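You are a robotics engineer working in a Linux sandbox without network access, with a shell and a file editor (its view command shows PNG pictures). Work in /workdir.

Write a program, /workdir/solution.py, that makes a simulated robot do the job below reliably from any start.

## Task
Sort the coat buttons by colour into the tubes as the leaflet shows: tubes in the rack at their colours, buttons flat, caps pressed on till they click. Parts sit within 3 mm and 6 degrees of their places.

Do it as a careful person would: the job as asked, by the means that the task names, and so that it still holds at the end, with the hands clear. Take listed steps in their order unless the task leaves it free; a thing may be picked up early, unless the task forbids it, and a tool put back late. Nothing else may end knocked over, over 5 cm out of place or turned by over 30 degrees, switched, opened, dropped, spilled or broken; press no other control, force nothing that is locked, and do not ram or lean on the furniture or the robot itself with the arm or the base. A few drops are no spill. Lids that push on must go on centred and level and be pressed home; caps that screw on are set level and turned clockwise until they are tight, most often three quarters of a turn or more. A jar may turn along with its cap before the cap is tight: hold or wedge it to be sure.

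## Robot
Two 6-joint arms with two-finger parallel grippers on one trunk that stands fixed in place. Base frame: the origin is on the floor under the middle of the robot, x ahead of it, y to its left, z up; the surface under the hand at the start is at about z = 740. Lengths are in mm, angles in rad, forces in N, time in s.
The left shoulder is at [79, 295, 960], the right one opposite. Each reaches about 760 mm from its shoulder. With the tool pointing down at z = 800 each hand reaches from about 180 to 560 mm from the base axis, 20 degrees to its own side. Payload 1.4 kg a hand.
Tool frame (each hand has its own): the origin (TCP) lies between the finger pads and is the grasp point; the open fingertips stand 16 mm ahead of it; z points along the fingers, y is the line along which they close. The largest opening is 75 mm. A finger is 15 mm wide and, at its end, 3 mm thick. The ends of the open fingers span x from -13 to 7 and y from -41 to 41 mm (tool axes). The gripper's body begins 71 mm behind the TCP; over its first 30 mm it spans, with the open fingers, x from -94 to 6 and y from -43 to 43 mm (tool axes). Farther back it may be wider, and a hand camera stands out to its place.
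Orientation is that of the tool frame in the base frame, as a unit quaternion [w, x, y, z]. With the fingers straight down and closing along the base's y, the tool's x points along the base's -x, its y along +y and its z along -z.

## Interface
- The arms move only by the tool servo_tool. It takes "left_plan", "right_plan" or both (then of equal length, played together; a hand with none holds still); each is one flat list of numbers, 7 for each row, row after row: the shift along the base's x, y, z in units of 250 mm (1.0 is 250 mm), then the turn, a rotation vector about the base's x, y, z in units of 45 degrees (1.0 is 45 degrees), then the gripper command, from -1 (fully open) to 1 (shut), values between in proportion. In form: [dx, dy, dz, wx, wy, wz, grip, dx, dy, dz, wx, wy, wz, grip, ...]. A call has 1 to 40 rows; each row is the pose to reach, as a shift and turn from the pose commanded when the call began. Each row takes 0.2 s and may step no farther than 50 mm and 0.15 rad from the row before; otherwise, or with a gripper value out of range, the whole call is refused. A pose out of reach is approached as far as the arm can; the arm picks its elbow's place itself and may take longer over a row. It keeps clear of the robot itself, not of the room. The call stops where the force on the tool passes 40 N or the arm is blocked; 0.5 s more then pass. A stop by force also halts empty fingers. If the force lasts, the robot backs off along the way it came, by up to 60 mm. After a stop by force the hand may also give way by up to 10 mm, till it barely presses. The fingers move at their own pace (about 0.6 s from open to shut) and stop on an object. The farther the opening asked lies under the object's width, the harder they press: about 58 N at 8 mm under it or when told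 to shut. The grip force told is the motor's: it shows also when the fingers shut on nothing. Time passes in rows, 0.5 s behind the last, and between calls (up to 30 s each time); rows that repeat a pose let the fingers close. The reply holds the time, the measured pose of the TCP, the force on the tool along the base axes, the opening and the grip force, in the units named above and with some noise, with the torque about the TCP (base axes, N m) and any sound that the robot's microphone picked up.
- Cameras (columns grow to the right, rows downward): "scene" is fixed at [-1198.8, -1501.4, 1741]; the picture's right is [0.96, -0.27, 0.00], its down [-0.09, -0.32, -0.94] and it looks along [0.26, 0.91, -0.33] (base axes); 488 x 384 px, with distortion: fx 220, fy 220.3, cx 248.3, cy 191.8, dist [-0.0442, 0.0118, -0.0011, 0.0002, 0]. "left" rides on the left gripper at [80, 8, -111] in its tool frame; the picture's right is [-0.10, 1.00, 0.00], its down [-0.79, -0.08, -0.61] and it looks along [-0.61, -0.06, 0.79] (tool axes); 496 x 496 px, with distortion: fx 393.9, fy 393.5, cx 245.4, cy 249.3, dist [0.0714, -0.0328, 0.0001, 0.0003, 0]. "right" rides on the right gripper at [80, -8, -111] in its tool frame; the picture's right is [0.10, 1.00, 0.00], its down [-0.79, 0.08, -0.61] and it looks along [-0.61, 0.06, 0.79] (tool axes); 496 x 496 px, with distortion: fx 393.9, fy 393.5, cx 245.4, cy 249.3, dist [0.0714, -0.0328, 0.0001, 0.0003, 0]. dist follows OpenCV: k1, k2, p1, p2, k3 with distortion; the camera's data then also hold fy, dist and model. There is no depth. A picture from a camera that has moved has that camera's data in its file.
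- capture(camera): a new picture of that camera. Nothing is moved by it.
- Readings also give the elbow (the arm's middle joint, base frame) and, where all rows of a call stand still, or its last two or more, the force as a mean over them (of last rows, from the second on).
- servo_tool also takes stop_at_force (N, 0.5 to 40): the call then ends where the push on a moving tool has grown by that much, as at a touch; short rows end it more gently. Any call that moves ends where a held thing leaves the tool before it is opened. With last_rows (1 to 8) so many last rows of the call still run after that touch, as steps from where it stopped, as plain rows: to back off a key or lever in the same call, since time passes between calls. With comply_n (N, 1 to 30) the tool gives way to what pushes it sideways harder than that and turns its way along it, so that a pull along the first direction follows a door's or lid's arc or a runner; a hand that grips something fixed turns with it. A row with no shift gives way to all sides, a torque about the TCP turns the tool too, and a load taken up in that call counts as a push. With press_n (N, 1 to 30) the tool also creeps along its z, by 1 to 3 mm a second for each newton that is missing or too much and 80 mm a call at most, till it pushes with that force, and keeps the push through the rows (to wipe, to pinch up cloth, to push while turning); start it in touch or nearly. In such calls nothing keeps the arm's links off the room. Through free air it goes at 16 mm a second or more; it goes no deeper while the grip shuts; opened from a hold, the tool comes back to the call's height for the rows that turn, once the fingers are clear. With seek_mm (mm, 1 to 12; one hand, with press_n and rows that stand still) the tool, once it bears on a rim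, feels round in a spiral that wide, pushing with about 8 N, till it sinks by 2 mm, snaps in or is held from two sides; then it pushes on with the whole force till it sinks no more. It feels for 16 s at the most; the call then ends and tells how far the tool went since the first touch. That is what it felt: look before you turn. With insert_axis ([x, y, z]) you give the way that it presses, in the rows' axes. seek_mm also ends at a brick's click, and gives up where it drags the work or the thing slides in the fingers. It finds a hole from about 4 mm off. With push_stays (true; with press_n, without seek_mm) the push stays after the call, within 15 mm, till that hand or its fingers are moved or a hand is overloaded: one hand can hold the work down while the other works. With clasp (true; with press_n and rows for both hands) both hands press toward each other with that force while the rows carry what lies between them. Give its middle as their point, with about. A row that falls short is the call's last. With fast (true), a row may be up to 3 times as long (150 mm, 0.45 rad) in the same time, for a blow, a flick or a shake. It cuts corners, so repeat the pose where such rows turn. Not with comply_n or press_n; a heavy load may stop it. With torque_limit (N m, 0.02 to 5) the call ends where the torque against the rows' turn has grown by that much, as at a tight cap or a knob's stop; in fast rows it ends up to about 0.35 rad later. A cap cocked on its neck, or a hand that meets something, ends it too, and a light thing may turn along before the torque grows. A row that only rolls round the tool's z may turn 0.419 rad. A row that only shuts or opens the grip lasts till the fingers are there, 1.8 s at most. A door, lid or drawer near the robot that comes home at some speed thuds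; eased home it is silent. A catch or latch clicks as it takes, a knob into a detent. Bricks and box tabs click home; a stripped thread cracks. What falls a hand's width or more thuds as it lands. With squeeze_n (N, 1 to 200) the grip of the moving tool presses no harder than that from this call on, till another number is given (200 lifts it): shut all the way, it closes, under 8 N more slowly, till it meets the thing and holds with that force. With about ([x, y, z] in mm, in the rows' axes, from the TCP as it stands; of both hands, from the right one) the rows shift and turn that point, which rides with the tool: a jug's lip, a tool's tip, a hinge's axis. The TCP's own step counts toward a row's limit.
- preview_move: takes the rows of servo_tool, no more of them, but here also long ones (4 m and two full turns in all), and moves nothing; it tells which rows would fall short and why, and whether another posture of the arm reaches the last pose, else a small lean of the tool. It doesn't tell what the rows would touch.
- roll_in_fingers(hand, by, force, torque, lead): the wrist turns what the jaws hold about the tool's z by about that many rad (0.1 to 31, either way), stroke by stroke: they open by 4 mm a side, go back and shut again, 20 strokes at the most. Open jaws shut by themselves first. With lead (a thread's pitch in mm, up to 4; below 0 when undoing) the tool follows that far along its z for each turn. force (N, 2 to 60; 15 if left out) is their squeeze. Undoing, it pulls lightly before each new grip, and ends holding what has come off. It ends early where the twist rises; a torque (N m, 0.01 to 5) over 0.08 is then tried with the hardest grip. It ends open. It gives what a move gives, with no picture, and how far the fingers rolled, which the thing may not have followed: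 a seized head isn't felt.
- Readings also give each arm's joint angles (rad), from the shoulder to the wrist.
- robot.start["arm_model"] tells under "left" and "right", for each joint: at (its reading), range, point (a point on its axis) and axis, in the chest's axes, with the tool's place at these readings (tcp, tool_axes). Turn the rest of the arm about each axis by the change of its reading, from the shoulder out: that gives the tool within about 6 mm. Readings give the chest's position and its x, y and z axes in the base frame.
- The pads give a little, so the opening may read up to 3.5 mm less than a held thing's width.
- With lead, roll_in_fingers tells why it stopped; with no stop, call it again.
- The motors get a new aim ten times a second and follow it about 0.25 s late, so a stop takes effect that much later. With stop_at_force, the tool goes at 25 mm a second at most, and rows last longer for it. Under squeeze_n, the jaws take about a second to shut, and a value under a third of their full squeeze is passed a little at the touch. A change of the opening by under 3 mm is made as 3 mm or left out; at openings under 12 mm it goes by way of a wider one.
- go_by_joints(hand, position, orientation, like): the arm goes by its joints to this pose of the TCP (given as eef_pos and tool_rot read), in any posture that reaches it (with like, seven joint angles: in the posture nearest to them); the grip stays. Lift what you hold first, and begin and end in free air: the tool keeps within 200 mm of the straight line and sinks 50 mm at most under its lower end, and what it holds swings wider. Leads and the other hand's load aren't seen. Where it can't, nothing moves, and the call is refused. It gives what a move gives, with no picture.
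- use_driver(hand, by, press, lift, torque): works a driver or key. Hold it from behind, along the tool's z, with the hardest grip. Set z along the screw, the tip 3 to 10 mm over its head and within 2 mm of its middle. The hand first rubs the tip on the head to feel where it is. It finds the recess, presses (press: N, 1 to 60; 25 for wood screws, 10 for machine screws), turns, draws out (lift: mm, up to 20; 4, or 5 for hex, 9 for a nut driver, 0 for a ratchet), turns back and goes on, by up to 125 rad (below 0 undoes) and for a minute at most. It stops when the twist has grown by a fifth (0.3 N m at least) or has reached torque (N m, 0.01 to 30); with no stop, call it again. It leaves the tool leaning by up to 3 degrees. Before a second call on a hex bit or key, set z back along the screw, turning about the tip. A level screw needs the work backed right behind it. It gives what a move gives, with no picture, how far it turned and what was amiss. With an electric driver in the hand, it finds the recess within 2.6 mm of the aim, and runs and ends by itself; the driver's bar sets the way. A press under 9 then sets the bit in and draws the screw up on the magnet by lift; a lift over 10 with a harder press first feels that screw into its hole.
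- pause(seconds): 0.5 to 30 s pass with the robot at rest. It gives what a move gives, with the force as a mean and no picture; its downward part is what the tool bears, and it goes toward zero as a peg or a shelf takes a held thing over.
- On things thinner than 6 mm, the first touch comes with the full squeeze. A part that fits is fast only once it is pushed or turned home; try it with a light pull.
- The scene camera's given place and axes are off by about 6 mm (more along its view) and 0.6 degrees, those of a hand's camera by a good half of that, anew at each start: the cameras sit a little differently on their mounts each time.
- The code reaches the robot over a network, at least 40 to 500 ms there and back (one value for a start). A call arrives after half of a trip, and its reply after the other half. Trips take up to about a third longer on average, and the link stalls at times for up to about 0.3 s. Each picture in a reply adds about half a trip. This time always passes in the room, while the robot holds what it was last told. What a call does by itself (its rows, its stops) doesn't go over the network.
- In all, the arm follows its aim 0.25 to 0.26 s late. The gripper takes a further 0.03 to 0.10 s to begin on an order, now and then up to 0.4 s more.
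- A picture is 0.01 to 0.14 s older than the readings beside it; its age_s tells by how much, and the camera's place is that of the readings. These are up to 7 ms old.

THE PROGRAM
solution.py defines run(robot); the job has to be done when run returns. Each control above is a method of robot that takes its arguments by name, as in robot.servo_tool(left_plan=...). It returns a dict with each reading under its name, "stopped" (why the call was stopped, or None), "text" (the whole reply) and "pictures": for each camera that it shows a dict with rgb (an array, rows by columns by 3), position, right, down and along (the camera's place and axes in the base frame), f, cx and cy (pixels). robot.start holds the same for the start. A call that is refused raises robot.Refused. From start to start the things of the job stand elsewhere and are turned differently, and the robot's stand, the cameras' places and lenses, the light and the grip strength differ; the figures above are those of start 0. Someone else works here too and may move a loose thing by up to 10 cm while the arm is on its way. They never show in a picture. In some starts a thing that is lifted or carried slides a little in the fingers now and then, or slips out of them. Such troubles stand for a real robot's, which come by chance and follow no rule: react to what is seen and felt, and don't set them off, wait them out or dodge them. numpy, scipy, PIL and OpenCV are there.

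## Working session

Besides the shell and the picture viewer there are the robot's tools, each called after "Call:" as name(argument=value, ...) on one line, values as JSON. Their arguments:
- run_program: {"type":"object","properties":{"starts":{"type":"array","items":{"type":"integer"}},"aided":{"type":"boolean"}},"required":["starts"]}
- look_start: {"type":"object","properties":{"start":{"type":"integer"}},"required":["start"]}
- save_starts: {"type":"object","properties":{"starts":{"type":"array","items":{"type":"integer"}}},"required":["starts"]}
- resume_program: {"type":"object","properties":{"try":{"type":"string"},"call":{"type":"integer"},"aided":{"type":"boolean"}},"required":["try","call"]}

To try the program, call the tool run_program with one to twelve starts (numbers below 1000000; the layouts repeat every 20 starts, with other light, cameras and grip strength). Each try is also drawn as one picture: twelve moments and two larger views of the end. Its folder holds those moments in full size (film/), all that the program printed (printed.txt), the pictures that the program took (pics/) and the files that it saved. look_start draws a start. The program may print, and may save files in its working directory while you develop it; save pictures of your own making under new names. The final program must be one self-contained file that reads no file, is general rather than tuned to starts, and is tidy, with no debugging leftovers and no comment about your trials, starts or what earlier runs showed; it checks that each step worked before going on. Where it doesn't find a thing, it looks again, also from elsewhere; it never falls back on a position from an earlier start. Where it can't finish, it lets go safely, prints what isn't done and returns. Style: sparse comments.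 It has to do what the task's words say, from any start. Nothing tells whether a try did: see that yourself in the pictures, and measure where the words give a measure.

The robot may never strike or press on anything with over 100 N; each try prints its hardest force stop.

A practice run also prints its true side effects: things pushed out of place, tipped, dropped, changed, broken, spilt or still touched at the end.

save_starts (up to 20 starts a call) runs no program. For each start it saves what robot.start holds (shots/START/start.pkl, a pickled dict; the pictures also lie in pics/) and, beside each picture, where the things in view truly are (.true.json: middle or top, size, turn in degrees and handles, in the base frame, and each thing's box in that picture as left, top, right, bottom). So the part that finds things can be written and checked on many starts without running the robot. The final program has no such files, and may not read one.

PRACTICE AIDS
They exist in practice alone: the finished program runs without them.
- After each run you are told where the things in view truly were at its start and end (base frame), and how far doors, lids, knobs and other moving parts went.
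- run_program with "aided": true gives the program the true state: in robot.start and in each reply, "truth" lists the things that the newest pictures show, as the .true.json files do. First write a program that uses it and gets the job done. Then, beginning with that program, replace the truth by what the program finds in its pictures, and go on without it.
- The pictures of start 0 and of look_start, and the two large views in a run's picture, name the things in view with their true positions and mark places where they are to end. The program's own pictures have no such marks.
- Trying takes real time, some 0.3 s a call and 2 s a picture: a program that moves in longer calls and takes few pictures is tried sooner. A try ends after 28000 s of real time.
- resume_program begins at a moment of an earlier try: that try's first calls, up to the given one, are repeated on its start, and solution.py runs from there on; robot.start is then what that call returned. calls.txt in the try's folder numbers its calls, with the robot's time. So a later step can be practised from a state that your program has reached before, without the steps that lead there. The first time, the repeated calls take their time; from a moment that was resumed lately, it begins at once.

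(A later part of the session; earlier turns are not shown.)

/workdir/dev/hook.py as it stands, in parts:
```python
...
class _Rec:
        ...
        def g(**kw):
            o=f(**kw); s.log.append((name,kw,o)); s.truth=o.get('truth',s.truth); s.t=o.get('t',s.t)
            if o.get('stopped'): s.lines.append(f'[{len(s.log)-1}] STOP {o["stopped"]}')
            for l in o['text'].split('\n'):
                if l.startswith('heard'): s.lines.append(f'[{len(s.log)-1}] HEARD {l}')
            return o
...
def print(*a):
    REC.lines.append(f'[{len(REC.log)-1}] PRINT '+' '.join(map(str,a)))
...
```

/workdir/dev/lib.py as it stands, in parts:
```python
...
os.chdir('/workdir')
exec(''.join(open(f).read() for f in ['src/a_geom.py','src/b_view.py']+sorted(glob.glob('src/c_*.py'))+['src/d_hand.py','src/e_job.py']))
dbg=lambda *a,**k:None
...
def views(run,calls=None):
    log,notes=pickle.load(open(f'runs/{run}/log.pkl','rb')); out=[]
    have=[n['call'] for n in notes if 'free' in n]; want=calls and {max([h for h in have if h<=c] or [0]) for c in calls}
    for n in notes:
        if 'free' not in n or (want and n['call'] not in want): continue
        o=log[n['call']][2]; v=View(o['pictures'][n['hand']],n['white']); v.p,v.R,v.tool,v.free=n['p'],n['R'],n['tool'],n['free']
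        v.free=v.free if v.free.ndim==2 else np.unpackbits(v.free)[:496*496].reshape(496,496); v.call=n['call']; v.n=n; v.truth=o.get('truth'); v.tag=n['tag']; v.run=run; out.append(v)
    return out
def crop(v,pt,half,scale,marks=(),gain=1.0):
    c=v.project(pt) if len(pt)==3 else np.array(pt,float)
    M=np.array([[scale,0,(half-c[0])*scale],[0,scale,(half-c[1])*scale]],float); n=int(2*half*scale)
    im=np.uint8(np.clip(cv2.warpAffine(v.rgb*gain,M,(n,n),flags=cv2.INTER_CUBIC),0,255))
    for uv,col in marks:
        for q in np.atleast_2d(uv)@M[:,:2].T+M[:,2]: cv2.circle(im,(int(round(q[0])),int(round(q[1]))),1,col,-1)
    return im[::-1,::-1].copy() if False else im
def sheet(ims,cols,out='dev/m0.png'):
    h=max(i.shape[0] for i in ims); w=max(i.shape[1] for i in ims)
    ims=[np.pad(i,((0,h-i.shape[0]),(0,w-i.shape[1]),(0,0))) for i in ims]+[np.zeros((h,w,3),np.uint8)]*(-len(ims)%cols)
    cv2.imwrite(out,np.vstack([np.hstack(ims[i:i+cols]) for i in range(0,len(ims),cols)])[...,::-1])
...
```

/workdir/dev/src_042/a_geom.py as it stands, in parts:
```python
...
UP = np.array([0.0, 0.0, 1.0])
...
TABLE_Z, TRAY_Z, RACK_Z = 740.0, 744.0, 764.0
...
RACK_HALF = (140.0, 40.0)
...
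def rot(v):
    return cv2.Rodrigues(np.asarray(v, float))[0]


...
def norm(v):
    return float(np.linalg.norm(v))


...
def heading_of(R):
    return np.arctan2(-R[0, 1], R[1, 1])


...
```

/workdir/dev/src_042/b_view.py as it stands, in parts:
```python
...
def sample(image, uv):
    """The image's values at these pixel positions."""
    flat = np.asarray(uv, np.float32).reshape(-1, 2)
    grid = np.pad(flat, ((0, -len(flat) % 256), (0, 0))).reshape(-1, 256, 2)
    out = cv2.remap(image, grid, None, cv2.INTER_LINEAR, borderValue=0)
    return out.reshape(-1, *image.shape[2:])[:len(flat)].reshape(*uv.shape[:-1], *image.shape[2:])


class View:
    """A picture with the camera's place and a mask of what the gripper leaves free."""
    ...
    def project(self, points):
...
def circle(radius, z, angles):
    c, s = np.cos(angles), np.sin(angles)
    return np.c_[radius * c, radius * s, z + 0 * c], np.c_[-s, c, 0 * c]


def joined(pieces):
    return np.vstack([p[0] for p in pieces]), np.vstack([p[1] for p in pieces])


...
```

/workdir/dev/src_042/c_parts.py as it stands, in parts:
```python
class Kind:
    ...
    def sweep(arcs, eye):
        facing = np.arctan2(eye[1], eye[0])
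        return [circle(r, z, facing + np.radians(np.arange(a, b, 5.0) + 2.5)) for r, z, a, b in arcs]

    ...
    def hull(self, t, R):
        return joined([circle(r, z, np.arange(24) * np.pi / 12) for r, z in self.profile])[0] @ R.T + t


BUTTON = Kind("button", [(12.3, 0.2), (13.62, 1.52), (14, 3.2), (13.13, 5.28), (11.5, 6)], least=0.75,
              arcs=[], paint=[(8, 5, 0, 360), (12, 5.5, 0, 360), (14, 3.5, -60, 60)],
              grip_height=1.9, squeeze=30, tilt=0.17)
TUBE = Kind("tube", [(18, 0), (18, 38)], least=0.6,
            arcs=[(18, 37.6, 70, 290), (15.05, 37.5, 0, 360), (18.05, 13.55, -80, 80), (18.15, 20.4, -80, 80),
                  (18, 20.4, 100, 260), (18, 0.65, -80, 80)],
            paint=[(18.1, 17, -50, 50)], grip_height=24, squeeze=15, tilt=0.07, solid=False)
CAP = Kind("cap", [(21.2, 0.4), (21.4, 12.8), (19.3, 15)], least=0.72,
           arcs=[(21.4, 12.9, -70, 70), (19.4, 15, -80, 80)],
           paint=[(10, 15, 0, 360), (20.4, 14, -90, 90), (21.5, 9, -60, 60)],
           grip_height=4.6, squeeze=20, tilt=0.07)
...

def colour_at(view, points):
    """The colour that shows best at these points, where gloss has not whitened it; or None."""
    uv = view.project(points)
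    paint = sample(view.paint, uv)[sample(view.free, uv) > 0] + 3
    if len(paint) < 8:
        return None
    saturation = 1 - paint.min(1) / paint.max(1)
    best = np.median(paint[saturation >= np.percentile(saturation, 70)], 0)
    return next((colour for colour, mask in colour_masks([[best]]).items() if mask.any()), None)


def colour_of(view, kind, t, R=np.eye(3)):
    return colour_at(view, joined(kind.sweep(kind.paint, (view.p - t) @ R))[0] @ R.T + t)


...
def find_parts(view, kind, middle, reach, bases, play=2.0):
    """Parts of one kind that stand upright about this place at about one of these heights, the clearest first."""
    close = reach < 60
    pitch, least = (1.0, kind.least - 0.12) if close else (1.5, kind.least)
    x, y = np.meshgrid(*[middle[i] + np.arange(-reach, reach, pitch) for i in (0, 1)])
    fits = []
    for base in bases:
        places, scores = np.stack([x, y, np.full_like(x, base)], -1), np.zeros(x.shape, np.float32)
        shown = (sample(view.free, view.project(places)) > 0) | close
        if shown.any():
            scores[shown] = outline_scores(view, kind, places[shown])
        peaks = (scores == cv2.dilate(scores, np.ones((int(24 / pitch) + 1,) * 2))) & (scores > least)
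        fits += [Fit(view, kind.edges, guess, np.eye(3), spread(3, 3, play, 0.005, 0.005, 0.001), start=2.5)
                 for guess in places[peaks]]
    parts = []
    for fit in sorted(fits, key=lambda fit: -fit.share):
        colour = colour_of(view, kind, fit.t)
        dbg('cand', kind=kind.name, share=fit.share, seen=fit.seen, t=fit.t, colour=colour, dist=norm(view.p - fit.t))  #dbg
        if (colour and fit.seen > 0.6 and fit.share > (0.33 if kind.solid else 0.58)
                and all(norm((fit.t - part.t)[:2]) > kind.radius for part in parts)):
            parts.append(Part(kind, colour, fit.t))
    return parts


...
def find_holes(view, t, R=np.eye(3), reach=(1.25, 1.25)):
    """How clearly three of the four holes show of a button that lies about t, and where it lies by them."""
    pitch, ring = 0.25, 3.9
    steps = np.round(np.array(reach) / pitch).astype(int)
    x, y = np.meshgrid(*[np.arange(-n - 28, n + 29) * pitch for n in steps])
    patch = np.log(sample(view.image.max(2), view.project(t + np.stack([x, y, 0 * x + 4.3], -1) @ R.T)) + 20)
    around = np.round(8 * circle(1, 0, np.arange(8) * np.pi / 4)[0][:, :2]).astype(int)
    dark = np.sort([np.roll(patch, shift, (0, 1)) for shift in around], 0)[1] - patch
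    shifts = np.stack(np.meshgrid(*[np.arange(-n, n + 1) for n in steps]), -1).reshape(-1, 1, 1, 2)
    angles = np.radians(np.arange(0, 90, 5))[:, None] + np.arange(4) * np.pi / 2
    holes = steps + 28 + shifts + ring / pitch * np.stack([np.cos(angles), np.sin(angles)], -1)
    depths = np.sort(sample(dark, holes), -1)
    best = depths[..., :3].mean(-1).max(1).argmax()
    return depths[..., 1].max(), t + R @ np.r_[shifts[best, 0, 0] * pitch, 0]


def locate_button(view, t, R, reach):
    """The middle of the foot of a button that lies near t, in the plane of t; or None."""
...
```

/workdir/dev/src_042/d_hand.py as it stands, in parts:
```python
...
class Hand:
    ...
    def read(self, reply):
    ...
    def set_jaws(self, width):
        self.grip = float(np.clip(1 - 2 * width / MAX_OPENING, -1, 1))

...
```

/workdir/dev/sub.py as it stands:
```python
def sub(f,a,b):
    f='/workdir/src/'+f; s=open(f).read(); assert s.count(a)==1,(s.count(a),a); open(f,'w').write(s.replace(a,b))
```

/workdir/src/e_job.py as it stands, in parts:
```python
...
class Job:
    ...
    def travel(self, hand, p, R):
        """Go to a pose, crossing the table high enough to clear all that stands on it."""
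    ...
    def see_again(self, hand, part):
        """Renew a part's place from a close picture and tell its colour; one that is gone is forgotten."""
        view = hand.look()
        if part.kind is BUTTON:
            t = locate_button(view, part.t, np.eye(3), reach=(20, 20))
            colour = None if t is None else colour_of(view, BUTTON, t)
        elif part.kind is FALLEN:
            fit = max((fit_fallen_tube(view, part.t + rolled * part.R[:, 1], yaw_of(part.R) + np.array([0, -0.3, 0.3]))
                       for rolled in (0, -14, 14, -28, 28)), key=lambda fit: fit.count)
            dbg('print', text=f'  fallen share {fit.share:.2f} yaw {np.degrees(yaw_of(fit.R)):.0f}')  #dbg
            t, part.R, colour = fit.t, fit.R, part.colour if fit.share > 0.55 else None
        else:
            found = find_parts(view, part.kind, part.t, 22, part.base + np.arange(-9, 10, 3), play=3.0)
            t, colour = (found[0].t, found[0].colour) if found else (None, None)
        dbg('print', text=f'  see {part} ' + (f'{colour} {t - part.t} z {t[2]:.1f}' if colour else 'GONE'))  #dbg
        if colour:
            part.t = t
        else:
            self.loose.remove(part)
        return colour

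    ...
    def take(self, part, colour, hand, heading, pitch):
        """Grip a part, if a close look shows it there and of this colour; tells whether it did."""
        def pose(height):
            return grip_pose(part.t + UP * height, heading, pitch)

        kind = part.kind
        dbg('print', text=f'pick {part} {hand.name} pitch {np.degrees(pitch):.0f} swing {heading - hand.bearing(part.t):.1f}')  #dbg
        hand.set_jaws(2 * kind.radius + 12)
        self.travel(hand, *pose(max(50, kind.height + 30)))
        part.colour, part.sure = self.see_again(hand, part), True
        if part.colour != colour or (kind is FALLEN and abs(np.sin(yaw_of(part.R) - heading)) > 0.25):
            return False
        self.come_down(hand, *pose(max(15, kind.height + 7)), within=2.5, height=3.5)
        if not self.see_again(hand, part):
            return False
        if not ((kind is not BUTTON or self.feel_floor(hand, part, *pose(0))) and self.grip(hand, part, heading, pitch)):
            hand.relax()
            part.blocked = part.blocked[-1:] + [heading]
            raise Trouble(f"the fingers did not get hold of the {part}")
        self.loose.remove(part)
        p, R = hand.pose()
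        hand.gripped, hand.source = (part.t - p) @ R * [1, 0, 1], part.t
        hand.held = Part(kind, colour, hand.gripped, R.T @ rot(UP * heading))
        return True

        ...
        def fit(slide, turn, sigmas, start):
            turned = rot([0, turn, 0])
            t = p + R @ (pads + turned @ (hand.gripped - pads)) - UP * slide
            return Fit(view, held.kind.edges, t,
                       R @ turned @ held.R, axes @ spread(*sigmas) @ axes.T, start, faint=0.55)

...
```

View /workdir/dev/m1.png

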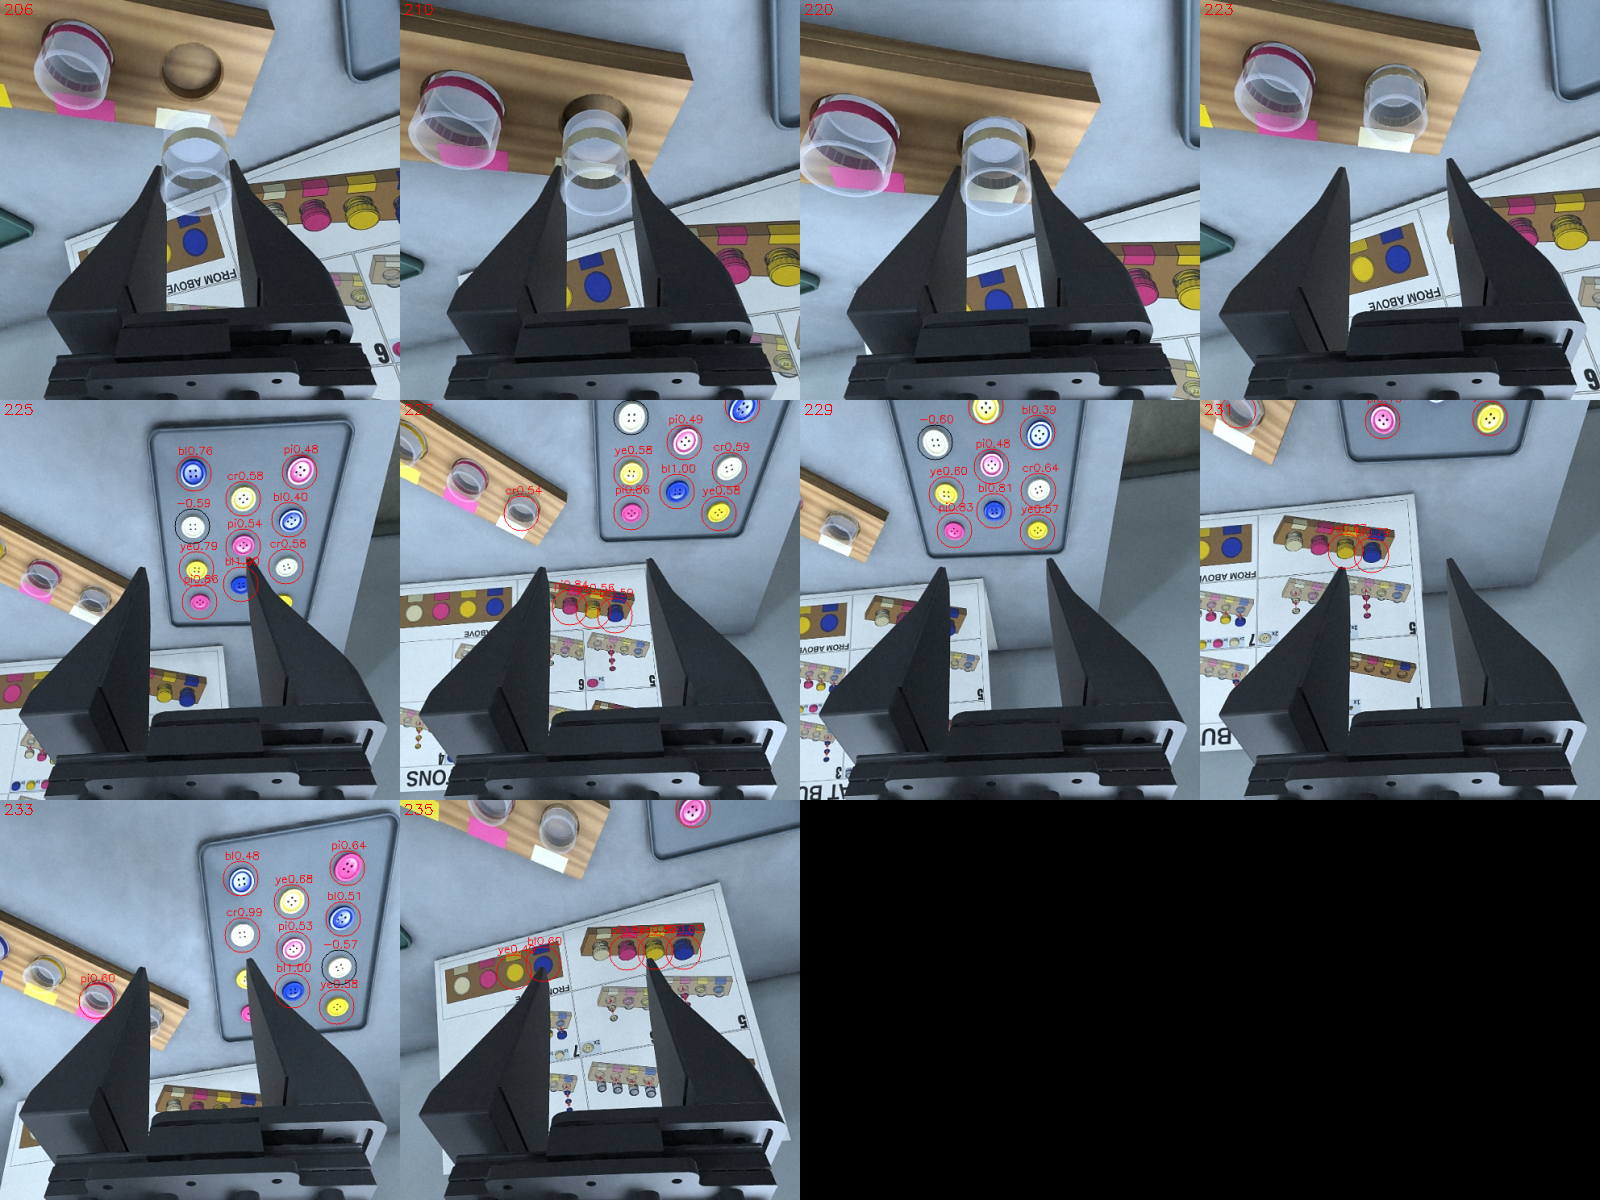

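View /workdir/dev/m0.png

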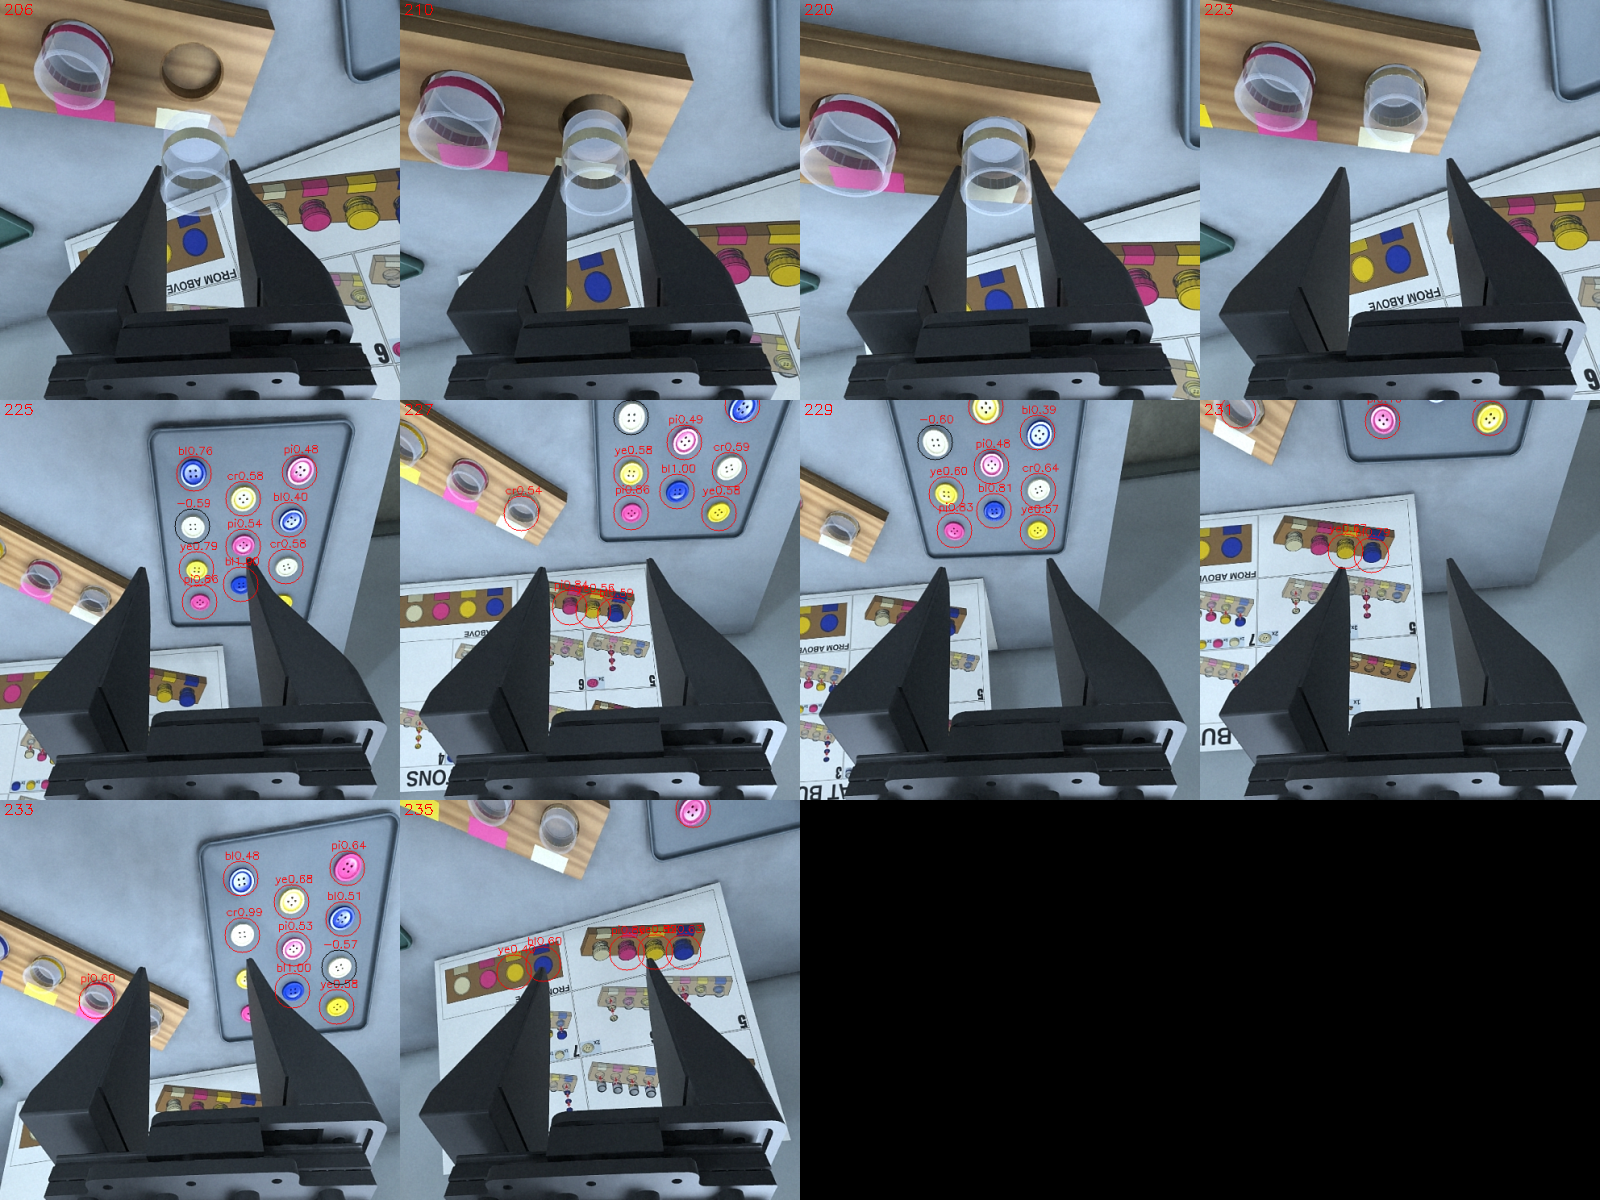

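```bash
cd /workdir; free -g | head -2; nproc; mkdir -p dev/sv; cat > dev/t71.py <<'E'
exec(open('dev/lib.py').read())
run=sys.argv[1]
log,notes=pickle.load(open(f'runs/{run}/log.pkl','rb')); out=[]
kinds={}
for n in notes:
    if n['tag']=='cand': kinds.setdefault(n['call'],set()).add(n['kind'])
known={}
for n in notes:
    if 'free' not in n or n['tool'][0][2]<925 or n['call'] not in kinds: continue
    o=log[n['call']][2]; pic=o['pictures'][n['hand']]
    out.append(dict(run=run,call=n['call'],pic={k:(np.uint8(v) if k=='rgb' else v) for k,v in pic.items()},n=n,truth=o.get('truth'),kinds=kinds[n['call']]))
pickle.dump(out,open(f'dev/sv/{run}.pkl','wb')); print(run,len(out),end='; ')
E
for r in $(ls runs | grep -E "^(02[78]|03[34]|042)_"); do python3 dev/t71.py $r; done
```

```text
               total        used        free      shared  buff/cache   available
Mem:               3           0           3           0           0           3
2
027_start23 12; 027_start27 11; 027_start29 8; 027_start30 19; 027_start31 11; 027_start34 32; 027_start35 11; 027_start36 6; 028_start29 8; 028_start30 12; 028_start34 24; 028_start36 11; 028_start37 17; 028_start38 181; 033_start33 38; 033_start38 13; 033_start39 10; 033_start45 10; 033_start52 8; 033_start56 12; 034_start40 9; 034_start41 20; 034_start42 0; 034_start46 9; 034_start50 25; 034_start53 8; 034_start57 15; 034_start58 12; 042_start100 44; 042_start122 27; 042_start124 130; 042_start163 9; 042_start166 13; 042_start167 12; 042_start42 27; 042_start57 14; 
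```

```bash
cd /workdir; python3 - <<'E'
import pickle
d=pickle.load(open('dev/sv/042_start167.pkl','rb'))
print([ (x['call'],x['kinds']) for x in d])
for t in d[-1]['truth'][:30]: print(t)
E
```

```text
[(57, {'cap', 'tube'}), (59, {'cap', 'tube'}), (61, {'cap', 'tube'}), (63, {'cap', 'tube'}), (65, {'cap', 'tube'}), (67, {'cap', 'tube'}), (225, {'button'}), (227, {'button'}), (229, {'button'}), (231, {'button'}), (233, {'button'}), (235, {'button'})]
{'name': 'tube rack', 'centre': [358.0, 63.0, 752.0], 'size': [280.0, 80.0, 24.0], 'yaw': 49.0, 'tilt': 0, 'foot_top_z': [740.0, 764.0]}
{'name': 'blue-banded tube', 'centre': [289.0, -7.0, 771.0], 'size': [36.0, 36.0, 38.0], 'yaw': -61.0, 'tilt': 0, 'foot_top_z': [752.0, 790.0]}
{'name': 'coat button', 'centre': [348.0, 392.0, 747.0], 'size': [28.0, 28.0, 6.0], 'yaw': -40.0, 'tilt': 0, 'foot_top_z': [744.0, 750.0]}
{'name': 'coat button', 'centre': [431.0, 332.0, 747.0], 'size': [28.0, 28.0, 6.0], 'yaw': -91.0, 'tilt': 0, 'foot_top_z': [744.0, 750.0]}
{'name': 'coat button', 'centre': [283.0, 286.0, 747.0], 'size': [28.0, 28.0, 6.0], 'yaw': -91.0, 'tilt': 0, 'foot_top_z': [744.0, 750.0]}
{'name': 'yellow-banded tube', 'centre': [332.0, 42.0, 771.0], 'size': [36.0, 36.0, 38.0], 'yaw': -77.0, 'tilt': 0, 'foot_top_z': [752.0, 790.0]}
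{'name': 'coat button', 'centre': [467.0, 387.0, 747.0], 'size': [28.0, 28.0, 6.0], 'yaw': -48.0, 'tilt': 0, 'foot_top_z': [744.0, 750.0]}
{'name': 'coat button', 'centre': [316.0, 338.0, 747.0], 'size': [28.0, 28.0, 6.0], 'yaw': -53.0, 'tilt': 0, 'foot_top_z': [744.0, 750.0]}
{'name': 'coat button', 'centre': [401.0, 276.0, 747.0], 'size': [28.0, 28.0, 6.0], 'yaw': -12.0, 'tilt': 0, 'foot_top_z': [744.0, 750.0]}
{'name': 'pink-banded tube', 'centre': [376.0, 92.0, 771.0], 'size': [36.0, 36.0, 38.0], 'yaw': -56.0, 'tilt': 0, 'foot_top_z': [752.0, 790.0]}
{'name': 'coat button', 'centre': [294.0, 397.0, 747.0], 'size': [28.0, 28.0, 6.0], 'yaw': -38.0, 'tilt': 0, 'foot_top_z': [744.0, 750.0]}
{'name': 'coat button', 'centre': [373.0, 337.0, 747.0], 'size': [28.0, 28.0, 6.0], 'yaw': -48.0, 'tilt': 0, 'foot_top_z': [744.0, 750.0]}
{'name': 'coat button', 'centre': [454.0, 274.0, 747.0], 'size': [28.0, 28.0, 6.0], 'yaw': -50.0, 'tilt': 0, 'foot_top_z': [744.0, 750.0]}
{'name': 'cream-banded tube', 'centre': [419.0, 142.0, 771.0], 'size': [36.0, 36.0, 38.0], 'yaw': -54.0, 'tilt': 0, 'foot_top_z': [752.0, 790.0]}
{'name': 'coat button', 'centre': [410.0, 390.0, 747.0], 'size': [28.0, 28.0, 6.0], 'yaw': -72.0, 'tilt': 0, 'foot_top_z': [744.0, 750.0]}
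{'name': 'coat button', 'centre': [342.0, 279.0, 747.0], 'size': [28.0, 28.0, 6.0], 'yaw': -94.0, 'tilt': 0, 'foot_top_z': [744.0, 750.0]}
```

```bash
cd /workdir; cat > dev/sv.py <<'E'
exec(open('dev/lib.py').read())
def load(f):
    for d in pickle.load(open(f,'rb')):
        n=d['n']; v=View(d['pic'],n['white']); v.p,v.R,v.tool=n['p'],n['R'],n['tool']
        v.free=np.unpackbits(n['free'])[:496*496].reshape(496,496); v.call,v.run,v.truth,v.n,v.kinds=d['call'],d['run'],d['truth'],n,d['kinds']
        yield v
def over_rack(v,t,m=5):
    o,R=v.n['rack']; return (np.abs((t-o)@R)[:2]<np.array(RACK_HALF)+m).all()
def label(v,kind,t):
    for T in v.truth:
        c=np.array(T['centre'])
        if T['name'].endswith(kind) and 'tray' not in T['name'] and c[2]<dict(button=752,cap=756,tube=766)[kind] and norm((c-t)[:2])<27: return 'T'
    for T in v.truth:
        c=np.array(T['centre'])
        if 'tray' not in T['name'] and 'rack' not in T['name'] and T['name']!='leaflet' and norm((c-t)[:2])<35: return 'other'
    return 'F'
E
cat > dev/t72.py <<'E'
exec(open('dev/sv.py').read())
rows=[]
def dbg(what,**kw):
    if what=='cand': C.append(kw)
for f in sorted(glob.glob('dev/sv/*.pkl'))[int(sys.argv[1])::2]:
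    for v in list(load(f))[:40]:
        h=heading_of(v.tool[1]); middle=v.p+rot(UP*h)@[220,0,0]
        for kind in (BUTTON,TUBE,CAP):
            if kind.name not in v.kinds and not (kind is not BUTTON and 'button' not in v.kinds): continue
            C=[]; find_parts(v,kind,middle,230,[TRAY_Z])
            for c in C:
                t=c['t']
                if over_rack(v,t) or c['seen']<=0.6 or c['share']<=(0.33 if kind.solid else 0.58): continue
                rows.append(dict(c,run=v.run,call=v.call,lab=label(v,kind.name,t),holes=find_holes(v,t,reach=(2,2))[0],crop=crop(v,t+UP*kind.height/2,40*300/c['dist'],40/(40*300/c['dist']))[:79,:79]))
pickle.dump(rows,open(f'dev/rows{sys.argv[1]}.pkl','wb'))
E
time (python3 dev/t72.py 0 & python3 dev/t72.py 1; wait); python3 - <<'E'
import pickle,numpy as np
R=pickle.load(open('dev/rows0.pkl','rb'))+pickle.load(open('dev/rows1.pkl','rb'))
np.set_printoptions(suppress=True,precision=2)
for k in ('button','tube','cap'):
    for lab in ('T','other','F'):
        for col in (True,False):
            r=[x for x in R if x['kind']==k and x['lab']==lab and bool(x['colour'])==col]
            if r: print(k,lab,col,len(r),'share',np.percentile([x['share'] for x in r],[0,5,50,95,100]),'holes',np.percentile([x['holes'] for x in r],[0,1,5,25,50,95,100]))
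E
```

```text
button T True 1328 share [0.34 0.49 0.63 1.   1.  ] holes [-0.03 -0.02 -0.    0.05  0.12  0.41  0.84]
button T False 44 share [0.5  0.58 0.83 1.   1.  ] holes [0.01 0.01 0.03 0.09 0.17 0.42 0.64]
button other True 72 share [0.4  0.52 0.72 1.   1.  ] holes [-0.02 -0.    0.02  0.06  0.14  0.29  0.31]
button other False 23 share [0.54 0.61 0.98 1.   1.  ] holes [0.03 0.03 0.04 0.07 0.1  0.25 0.3 ]
button F True 117 share [0.39 0.45 0.64 0.89 1.  ] holes [-0.04 -0.02 -0.01 -0.   -0.    0.24  0.38]
button F False 1 share [1. 1. 1. 1. 1.] holes [0.06 0.06 0.06 0.06 0.06 0.06 0.06]
tube T True 593 share [0.6  0.72 0.84 0.92 0.97] holes [-0.07 -0.06 -0.02 -0.01 -0.    0.    0.01]
tube T False 13 share [0.78 0.78 0.82 0.93 0.94] holes [-0.03 -0.03 -0.01 -0.    0.    0.01  0.01]
tube other True 3 share [0.82 0.82 0.84 0.94 0.95] holes [-0.02 -0.02 -0.02 -0.01 -0.   -0.   -0.  ]
cap T True 719 share [0.39 0.61 0.81 0.95 0.99] holes [-0.12 -0.   -0.    0.    0.    0.    0.01]
cap T False 1 share [0.78 0.78 0.78 0.78 0.78] holes [0. 0. 0. 0. 0. 0. 0.]
cap other True 49 share [0.41 0.44 0.5  0.78 0.96] holes [-0.01 -0.01 -0.01 -0.   -0.    0.01  0.01]
cap other False 19 share [0.4  0.41 0.55 0.74 0.76] holes [-0.01 -0.01 -0.01 -0.01 -0.    0.01  0.01]
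cap F True 21 share [0.63 0.63 0.7  0.92 0.93] holes [-0. -0.  0.  0.  0.  0.  0.]
real	7m9.867s
user	14m1.880s
sys	0m7.134s
```

```bash
cd /workdir; cat > dev/t73.py <<'E'
exec(open('dev/lib.py').read())
R=pickle.load(open('dev/rows0.pkl','rb'))+pickle.load(open('dev/rows1.pkl','rb'))
ims=[]
def add(r):
    im=np.ascontiguousarray(np.pad(r['crop'],((0,79-r['crop'].shape[0]),(0,79-r['crop'].shape[1]),(0,0)))); cv2.putText(im,r['run'][-3:].replace('t','')+r['kind'][0],(0,10),0,.35,(255,0,0),1); ims.append(im)
for k in ('button','cap'):
    for r in R:
        if r['kind']==k and r['lab']=='F': add(r)
    while len(ims)%18: ims.append(np.zeros((79,79,3),np.uint8))
for r in [r for r in R if r['kind']=='button' and r['lab']!='F' and not r['colour']][:36]: add(r)
for r in [r for r in R if r['kind']=='tube' and r['lab']=='T' and not r['colour']][:18]: add(r)
sheet(ims,18)
E
python3 dev/t73.py
```

```text
(no output)
```

View /workdir/dev/m0.png

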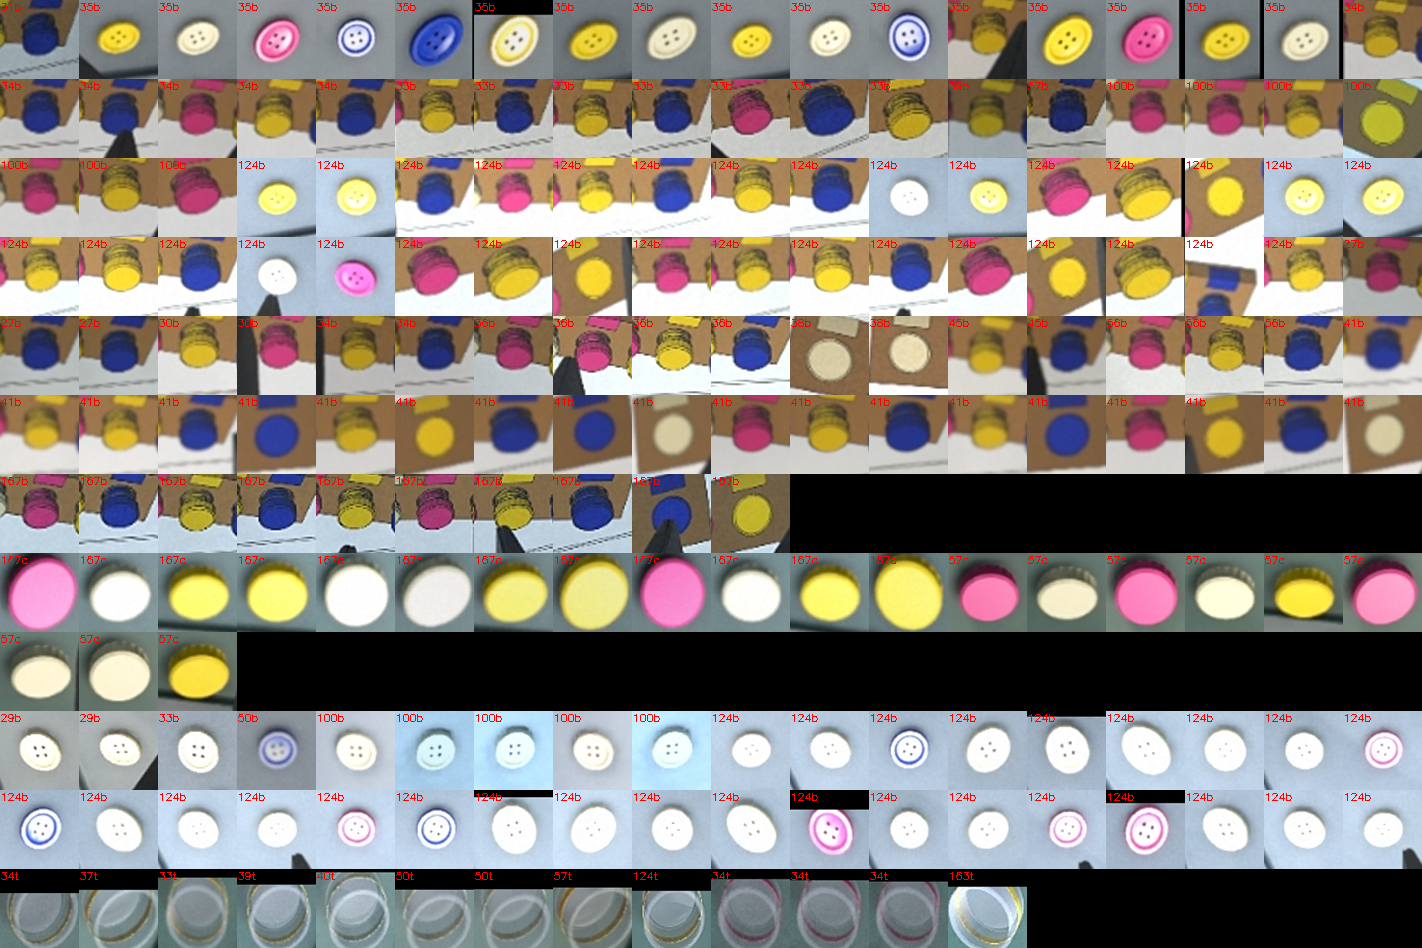

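```bash
cd /workdir; cat > dev/t74.py <<'E'
exec(open('dev/sv.py').read())
R=pickle.load(open('dev/rows0.pkl','rb'))+pickle.load(open('dev/rows1.pkl','rb'))
K=dict(button=BUTTON,tube=TUBE,cap=CAP)
def brown(view,kind,t):
    ring=joined([circle(kind.radius+d,kind.height/2,np.arange(24)*np.pi/12) for d in (4,8)])[0]+t
    uv=view.project(ring); px=sample(view.paint,uv)[sample(view.free,uv)>0]+3
    if len(px)<4: return 0
    h,s,_=cv2.cvtColor(np.float32([px]),cv2.COLOR_RGB2HSV)[0].T
    return np.mean((h>10)&(h<50)&(s>0.22))
for f in sorted(glob.glob('dev/sv/*.pkl')):
    for v in load(f):
        for r in R:
            if r['run']==v.run and r['call']==v.call:
                k=K[r['kind']]; r['brown']=brown(v,k,r['t'])
                uv=v.project(joined(k.sweep(k.paint,v.p-r['t']))[0]+r['t']); px=sample(v.paint,uv)[sample(v.free,uv)>0]
                r['white']=np.median(px)/v.glare if len(px) else 0
pickle.dump(R,open('dev/rows.pkl','wb'))
for k in K:
    for lab in ('T','other','F'):
        r=[x for x in R if x['kind']==k and x['lab']==lab]
        if r: print(k,lab,len(r),'brown',np.percentile([x['brown'] for x in r],[0,25,50,90,99,100]))
print(np.sort([x['brown'] for x in R if x['kind']=='button' and x['lab']=='F']))
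for k in K:
    for lab in ('T','other','F'):
        print(k,lab,np.sort([x['white'] for x in R if x['kind']==k and x['lab']==lab and not x['colour']]))
E
python3 dev/t74.py
```

```text
button T 1372 brown [0.   0.   0.   0.   0.12 0.17]
button other 95 brown [0.   0.   0.   0.   0.05 0.13]
button F 118 brown [0.   0.29 0.4  0.9  1.   1.  ]
tube T 606 brown [0.   0.   0.   0.   0.02 0.1 ]
tube other 3 brown [0. 0. 0. 0. 0. 0.]
cap T 720 brown [0.   0.   0.   0.02 0.09 0.19]
cap other 68 brown [0.   0.   0.   0.08 0.11 0.12]
cap F 21 brown [0.   0.   0.   0.   0.02 0.02]
[0.   0.   0.   0.   0.   0.   0.   0.   0.   0.   0.   0.   0.   0.   0.   0.   0.   0.   0.   0.   0.   0.   0.17 0.21 0.25 0.27 0.27 0.27 0.27 0.29 0.29 0.31 0.31 0.31 0.31 0.33 0.33 0.33 0.33
 0.33 0.35 0.35 0.36 0.37 0.38 0.38 0.38 0.38 0.38 0.38 0.38 0.4  0.4  0.4  0.4  0.4  0.4  0.4  0.4  0.4  0.42 0.42 0.42 0.44 0.44 0.44 0.45 0.46 0.46 0.54 0.54 0.54 0.54 0.54 0.54 0.54 0.56 0.56
 0.56 0.56 0.56 0.56 0.56 0.57 0.58 0.58 0.6  0.6  0.6  0.62 0.62 0.67 0.7  0.7  0.7  0.71 0.73 0.75 0.77 0.79 0.81 0.81 0.82 0.85 0.88 0.9  0.92 0.92 0.93 0.93 1.   1.   1.   1.   1.   1.   1.
 1.  ]
button T [0.68 0.74 0.75 0.8  0.84 0.87 0.98 0.99 0.99 0.99 1.   1.   1.   1.   1.   1.   1.   1.   1.   1.   1.   1.   1.   1.   1.   1.   1.   1.   1.   1.   1.   1.   1.   1.   1.   1.   1.   1.   1.
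 1.   1.   1.   1.   1.  ]
button other [0.93 0.96 0.98 0.99 0.99 0.99 0.99 1.   1.   1.   1.   1.   1.   1.   1.   1.   1.   1.   1.   1.   1.   1.   1.  ]
button F [1.]
tube T [0.   0.37 0.38 0.38 0.39 0.44 0.44 0.48 0.5  0.52 0.52 0.54 0.85]
tube other []
tube F []
cap T [1.]
cap other [0.42 0.45 0.46 0.47 0.48 0.48 0.49 0.5  0.51 0.52 0.53 0.54 0.54 0.56 0.56 0.59 0.6  0.61 0.64]
cap F []
```

```bash
cd /workdir; python3 - <<'E'
import sys; sys.path.insert(0,'dev')
from sub import sub
sub('c_parts.py','''def colour_at(view, points):
    """The colour that shows best at these points, where gloss has not whitened it; or None."""
    uv = view.project(points)
    paint = sample(view.paint, uv)[sample(view.free, uv) > 0] + 3
    if len(paint) < 8:''','''def paint_at(view, points):
    uv = view.project(points)
    return sample(view.paint, uv)[sample(view.free, uv) > 0] + 3


def ring(t, radius, z):
    return t + circle(radius, z, np.arange(24) * np.pi / 12)[0]


def is_overexposed(view, kind, t):
    paint = paint_at(view, ring(t, 0.7 * kind.radius, kind.height))
    return len(paint) > 0 and np.median(paint) > 0.9 * view.glare


def is_pictured(view, kind, t):
    """Whether there is wood around this place, as there is around the caps in the leaflet's pictures."""
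    paint = paint_at(view, np.vstack([ring(t, kind.radius + gap, kind.height / 2) for gap in (4, 8)]))
    if not len(paint):
        return False
    hue, saturation, _ = cv2.cvtColor(paint[None], cv2.COLOR_RGB2HSV)[0].T
    return np.mean((10 < hue) & (hue < 50) & (saturation > 0.22)) > 0.15


def colour_at(view, points):
    """The colour that shows best at these points, where gloss has not whitened it; or None."""
    paint = paint_at(view, points)
    if len(paint) < 8:''')
sub('c_parts.py','''        colour = colour_of(view, kind, fit.t)
        dbg('cand',''','''        colour = colour_of(view, kind, fit.t) or (kind.solid and is_overexposed(view, kind, fit.t) and "cream")
        dbg('cand',''')
sub('c_parts.py','''        if (colour and fit.seen > 0.6 and fit.share > (0.33 if kind.solid else 0.58)
                and all(''','''        if (colour and fit.seen > 0.6 and fit.share > (0.33 if kind.solid else 0.58)
                and (close or not is_pictured(view, kind, fit.t))
                and all(''')
sub('c_parts.py','''        return joined([circle(r, z, np.arange(24) * np.pi / 12) for r, z in self.profile])[0] @ R.T + t''','''        return np.vstack([ring(0, r, z) for r, z in self.profile]) @ R.T + t''')
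sub('c_parts.py','''def ring(t, radius, z):
    return t + circle(radius, z, np.arange(24) * np.pi / 12)[0]


''','')
sub('b_view.py','''def joined(pieces):''','''def ring(t, radius, z):
    return t + circle(radius, z, np.arange(24) * np.pi / 12)[0]


def joined(pieces):''')
sub('c_parts.py','''    pitch, ring = 0.25, 3.9''','''    pitch, radius = 0.25, 3.9''')
sub('c_parts.py','''shifts + ring / pitch''','''shifts + radius / pitch''')
sub('e_job.py','''            colour = None if t is None else colour_of(view, BUTTON, t)''','''            colour = None if t is None else colour_of(view, BUTTON, t) or part.colour''')
sub('e_job.py','''        hand.set_jaws(2 * kind.radius + 12)
        self.travel(hand, *pose(max(50, kind.height + 30)))
''','''        hand.set_jaws(2 * kind.radius + 12)
        part.sightings = 0  # should the arm be stopped on its way, the part is not tried again unseen
        self.travel(hand, *pose(max(50, kind.height + 30)))
        part.sightings = 2
''')
E
cat > dev/t75.py <<'E'
exec(open('dev/lib.py').read())
import re
for run in sys.argv[1:]:
    want={}
    for l in open(f'runs/{run}/dbg.txt'):
        m=re.match(r'\[(\d+)\]   see (\w+) button (\w+)',l)
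        if m and m[2] in('cream','yellow'): want[int(m[1])]=(m[2],m[3])
    res={}
    for v in views(run,list(want)):
        p,R=v.tool; g=p+R@[3,0,16]; g[2]=744
        t=locate_button(v,g,np.eye(3),(20,20))
        if t is None: res.setdefault(want[v.call],[]).append('noholes'); continue
        paint=paint_at(v,joined(BUTTON.sweep(BUTTON.paint,v.p-t))[0]+t); s=1-paint.min(1)/paint.max(1)
        best=np.median(paint[s>=np.percentile(s,70)],0); h,sat,_=cv2.cvtColor(np.float32([[best]]),cv2.COLOR_RGB2HSV)[0,0]
        res.setdefault(want[v.call],[]).append(f'{v.n["hand"][0]}{sat:.2f}/{h:.0f}')
    for k,x in res.items(): print(run,k,' '.join(x))
E
for r in 100 124 42 122 163 167; do python3 dev/t75.py 042_start$r; done
```

```text
042_start100 ('yellow', 'yellow') l0.82/48 l0.79/47 l0.77/47 l0.85/48 l0.77/46 l0.74/45 l0.84/47 l0.81/47 l0.78/46
042_start100 ('cream', 'cream') l0.29/44 l0.29/45 l0.30/43 l0.29/44 l0.29/43 l0.29/44 r0.13/54 r0.23/42 r0.24/44 r0.08/60 r0.21/42 r0.23/43
042_start100 ('cream', 'GONE') r0.06/60 r0.05/60 r0.06/60 r0.06/60 r0.05/60 r0.02/60
042_start124 ('yellow', 'yellow') l0.75/48 l0.82/47 l0.82/47 l0.86/47 l0.84/46 l0.83/48 l0.86/47 l0.87/46 l0.90/47 l0.71/43
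042_start124 ('cream', 'cream') l0.28/43 l0.29/42 l0.28/43
042_start42 ('yellow', 'yellow') l0.88/48 l0.88/48 l0.87/48 l0.92/49 l0.93/49 l0.93/49 l0.86/48 l0.87/48 l0.86/48
042_start42 ('cream', 'cream') l0.23/43 l0.24/43 l0.24/43 l0.23/47 l0.24/44 l0.25/43
042_start122 ('yellow', 'yellow') l0.92/47 l0.93/48 l0.93/48 l0.89/47 l0.90/47 l0.89/47 l0.88/47 l0.87/47 l0.85/47
042_start122 ('cream', 'cream') l0.25/41 l0.26/42 l0.26/40 l0.24/44 l0.26/42 l0.27/42
042_start163 ('yellow', 'yellow') l0.83/47 l0.81/47 l0.75/45 l0.80/46 l0.75/46 l0.68/44 l0.84/48 l0.81/46 l0.77/45
042_start163 ('cream', 'cream') l0.29/43 l0.30/42 l0.30/44 l0.28/42 l0.31/44 l0.30/45
042_start167 ('yellow', 'yellow') l0.90/48 l0.92/48 l0.93/49 l0.91/48 l0.93/49 l0.93/48 l0.92/49 l0.93/49 l0.93/49
042_start167 ('cream', 'cream') l0.26/46 l0.27/45 l0.26/46
```

```bash
cd /workdir; python3 - <<'E'
import re,glob,numpy as np
np.set_printoptions(suppress=True,precision=2)
A=[];B=[]
for f in glob.glob('runs/042_*/dbg.txt'):
    kind=None
    for l in open(f):
        m=re.search(r'pick \w+ (\w+) (\w+) pitch (-?\d+)',l)
        if m: kind,pitch=m[1],int(m[3])
        m=re.search(r'rest \[(.*)\] \[(.*)\]',l)
        if m and kind=='button': a,b=(np.array(x.split(),float) for x in m.groups()); A.append(b-a); last=b
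        m=re.search(r'grip miss \[(.*)\] width ([\d.]+)',l)
        if m and kind=='button':
            g=np.array(m[1].split(),float); B.append(g-last)
            if float(m[2])<25.5: print(f[5:-8],l.strip(),last,pitch)
A,B=np.array(A),np.array(B)
print(len(A),np.percentile(A[:,2],[0,2,10,50,90,98,100]));print(len(B),np.percentile(B[:,2],[0,2,10,50,90,98,100]))
E
awk -F'[][]' '$2>=655 && $2<=700' runs/042_start42/dbg.txt | cut -c1-190;  awk -F'[][]' '$2>=1470' runs/042_start100/dbg.txt | cut -c1-190
```

```text
042_start42 [673]   grip miss [3.2 0.7 5.9] width 0.0 [-0.7  0.1 -0.2] 16
110 [-0.9  -0.3  -0.2   0.    0.1   0.38  2.  ]
109 [-2.   -1.68 -0.6   0.1   0.9   1.8   6.1 ]
[658]   see pink button pink [-0.5 -0.4  0.0] z 743.7
[665]     sink 7.3 5.2 2.7 0.5 0.3 0.3 | xy [-0.3  0.4] worst [0.4 0.9] N 5.0
[665]   floor 0.3
[666]   see pink button pink [-0.9  0.3  0.0] z 744.1
[672]   rest [-0.8  0.1 -0.4] [-0.7  0.1 -0.2]
[673] STOP stopped in row 1 (left hand): the held thing left the tool; the commanded pose is now the measured one
[673] OUT []
[673]   grip miss [3.2 0.7 5.9] width 0.0
[675] PRINT Trouble: the fingers did not get hold of the pink button
[677] pick pink button left pitch 16 swing 0.6
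[682]   see pink button pink [ 2.2 -4.5  0.0] z 744.7
[685]   see pink button pink [ 0.1 -0.5  0.0] z 744.7
[693]     sink 8.8 6.4 4.9 3.5 0.8 -0.9 -0.7 -0.9 | xy [-0.2 -0.2] worst [0.3 0.4] N 5.0
[693]   floor -0.9
[694]   see pink button pink [-0.5 -0.6  0.0] z 743.8
[699]   rest [ 0.2  0.0 -0.3] [ 0.3 -0.0 -0.3]
[700]   grip miss [ 0.7 -0.4  0.0] width 26.6
[1470]   see cream cap cream [ 1.5  2.3 -1.1] z 744.0
[1474]   see cream cap cream [ 0.6  0.5 -0.9] z 743.1
[1477]   rest [-1.1 -0.0  0.8] [-1.3  0.1  0.6]
[1478]   grip miss [-0.9  0.5 -0.7] width 42.3
[1483]   held [ 0.2  0.1 -0.8] tilt -0.1 share 0.88 seen 0.80 w 42.3
[1483]   tube [-0.1 -0.5 -0.0] tilt [0.2 0.2] share 0.71 seen 0.48
[1483]   aim off [-5.1  0.1 21.4]
[1487]     down n 5 low -4.7 end [ 0.2 -0.7 -1.5] maxN 2.8
[1488]   held [-0.2  0.0 -0.5] tilt 0.1 share 0.77 seen 0.80 w 42.3
[1488]   tube [-0.1 -0.4 -0.0] tilt [0.2 0.0] share 0.56 seen 0.31
[1488]   aim off [-0.4 -0.3  7.0]
[1498]     sink 7.0 6.5 5.9 4.0 3.6 1.2 1.9 -1.3 -4.3 -4.9 -6.4 | xy [-1.0  0.4] worst [1.0 0.4] N 2.1
[1500]   rack n 129 share 0.84 dt [ 0.3 -0.4 -0.3] dr [-0.0  0.0 -0.0]
[1500]   held [ 0.0  0.0 -0.7] tilt 0.0 share 0.87 seen 0.80 w 42.3
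[1500]   tube [-0.2 -0.2 -0.0] tilt [ 0.1 -0.0] share 0.62 seen 0.27
[1500]   aim off [-0.7 -0.2 -6.3]
[1503] press cream right pitch 11
[1506]   cap [-0.7 -0.4  0.7] tilt [0.4 0.2] share 0.84
[1511]     sink 3.7 -1.0 | xy [-4.5  0.1] worst [4.5 0.1] N -2.1
[1512] PRINT Trouble: the cream cap was not felt at its place
[1513] press cream right pitch 11
[1517]   cap [-0.7 -0.5  0.4] tilt [ 0.2 -0.1] share 0.87
[1530]     sink 7.2 0.7 -1.3 -1.7 -2.6 -1.5 -2.0 -1.9 -1.9 -2.8 | xy [-0.2  0.3] worst [2.1 0.8] N 3.3
[1531]     8 -0.1 -0.1 -1.3 F [-8.7 -0.2  5.1]
[1532]     10 0.1 0.7 -2.0 F [-1.7  0.7 10.3]
[1533]     12 0.0 0.3 -2.3 F [-6.4  0.8 10.4]
[1534]     14 -0.2 0.2 -3.0 F [-7.4  1.3 11.0]
[1535]     16 -0.3 0.2 -3.5 F [-1.0 -0.4 14.4]
[1536]     18 -0.3 0.1 -3.9 F [ 3.8 -0.1 17.7]
[1537]     20 -0.5 0.3 -4.6 F [ 4.5  0.7 19.9]
[1538] HEARD heard: snap
[1538]     22 -1.0 0.7 -5.9 F [-6.7 -0.4 18.9]
[1544] PRINT Done.
```

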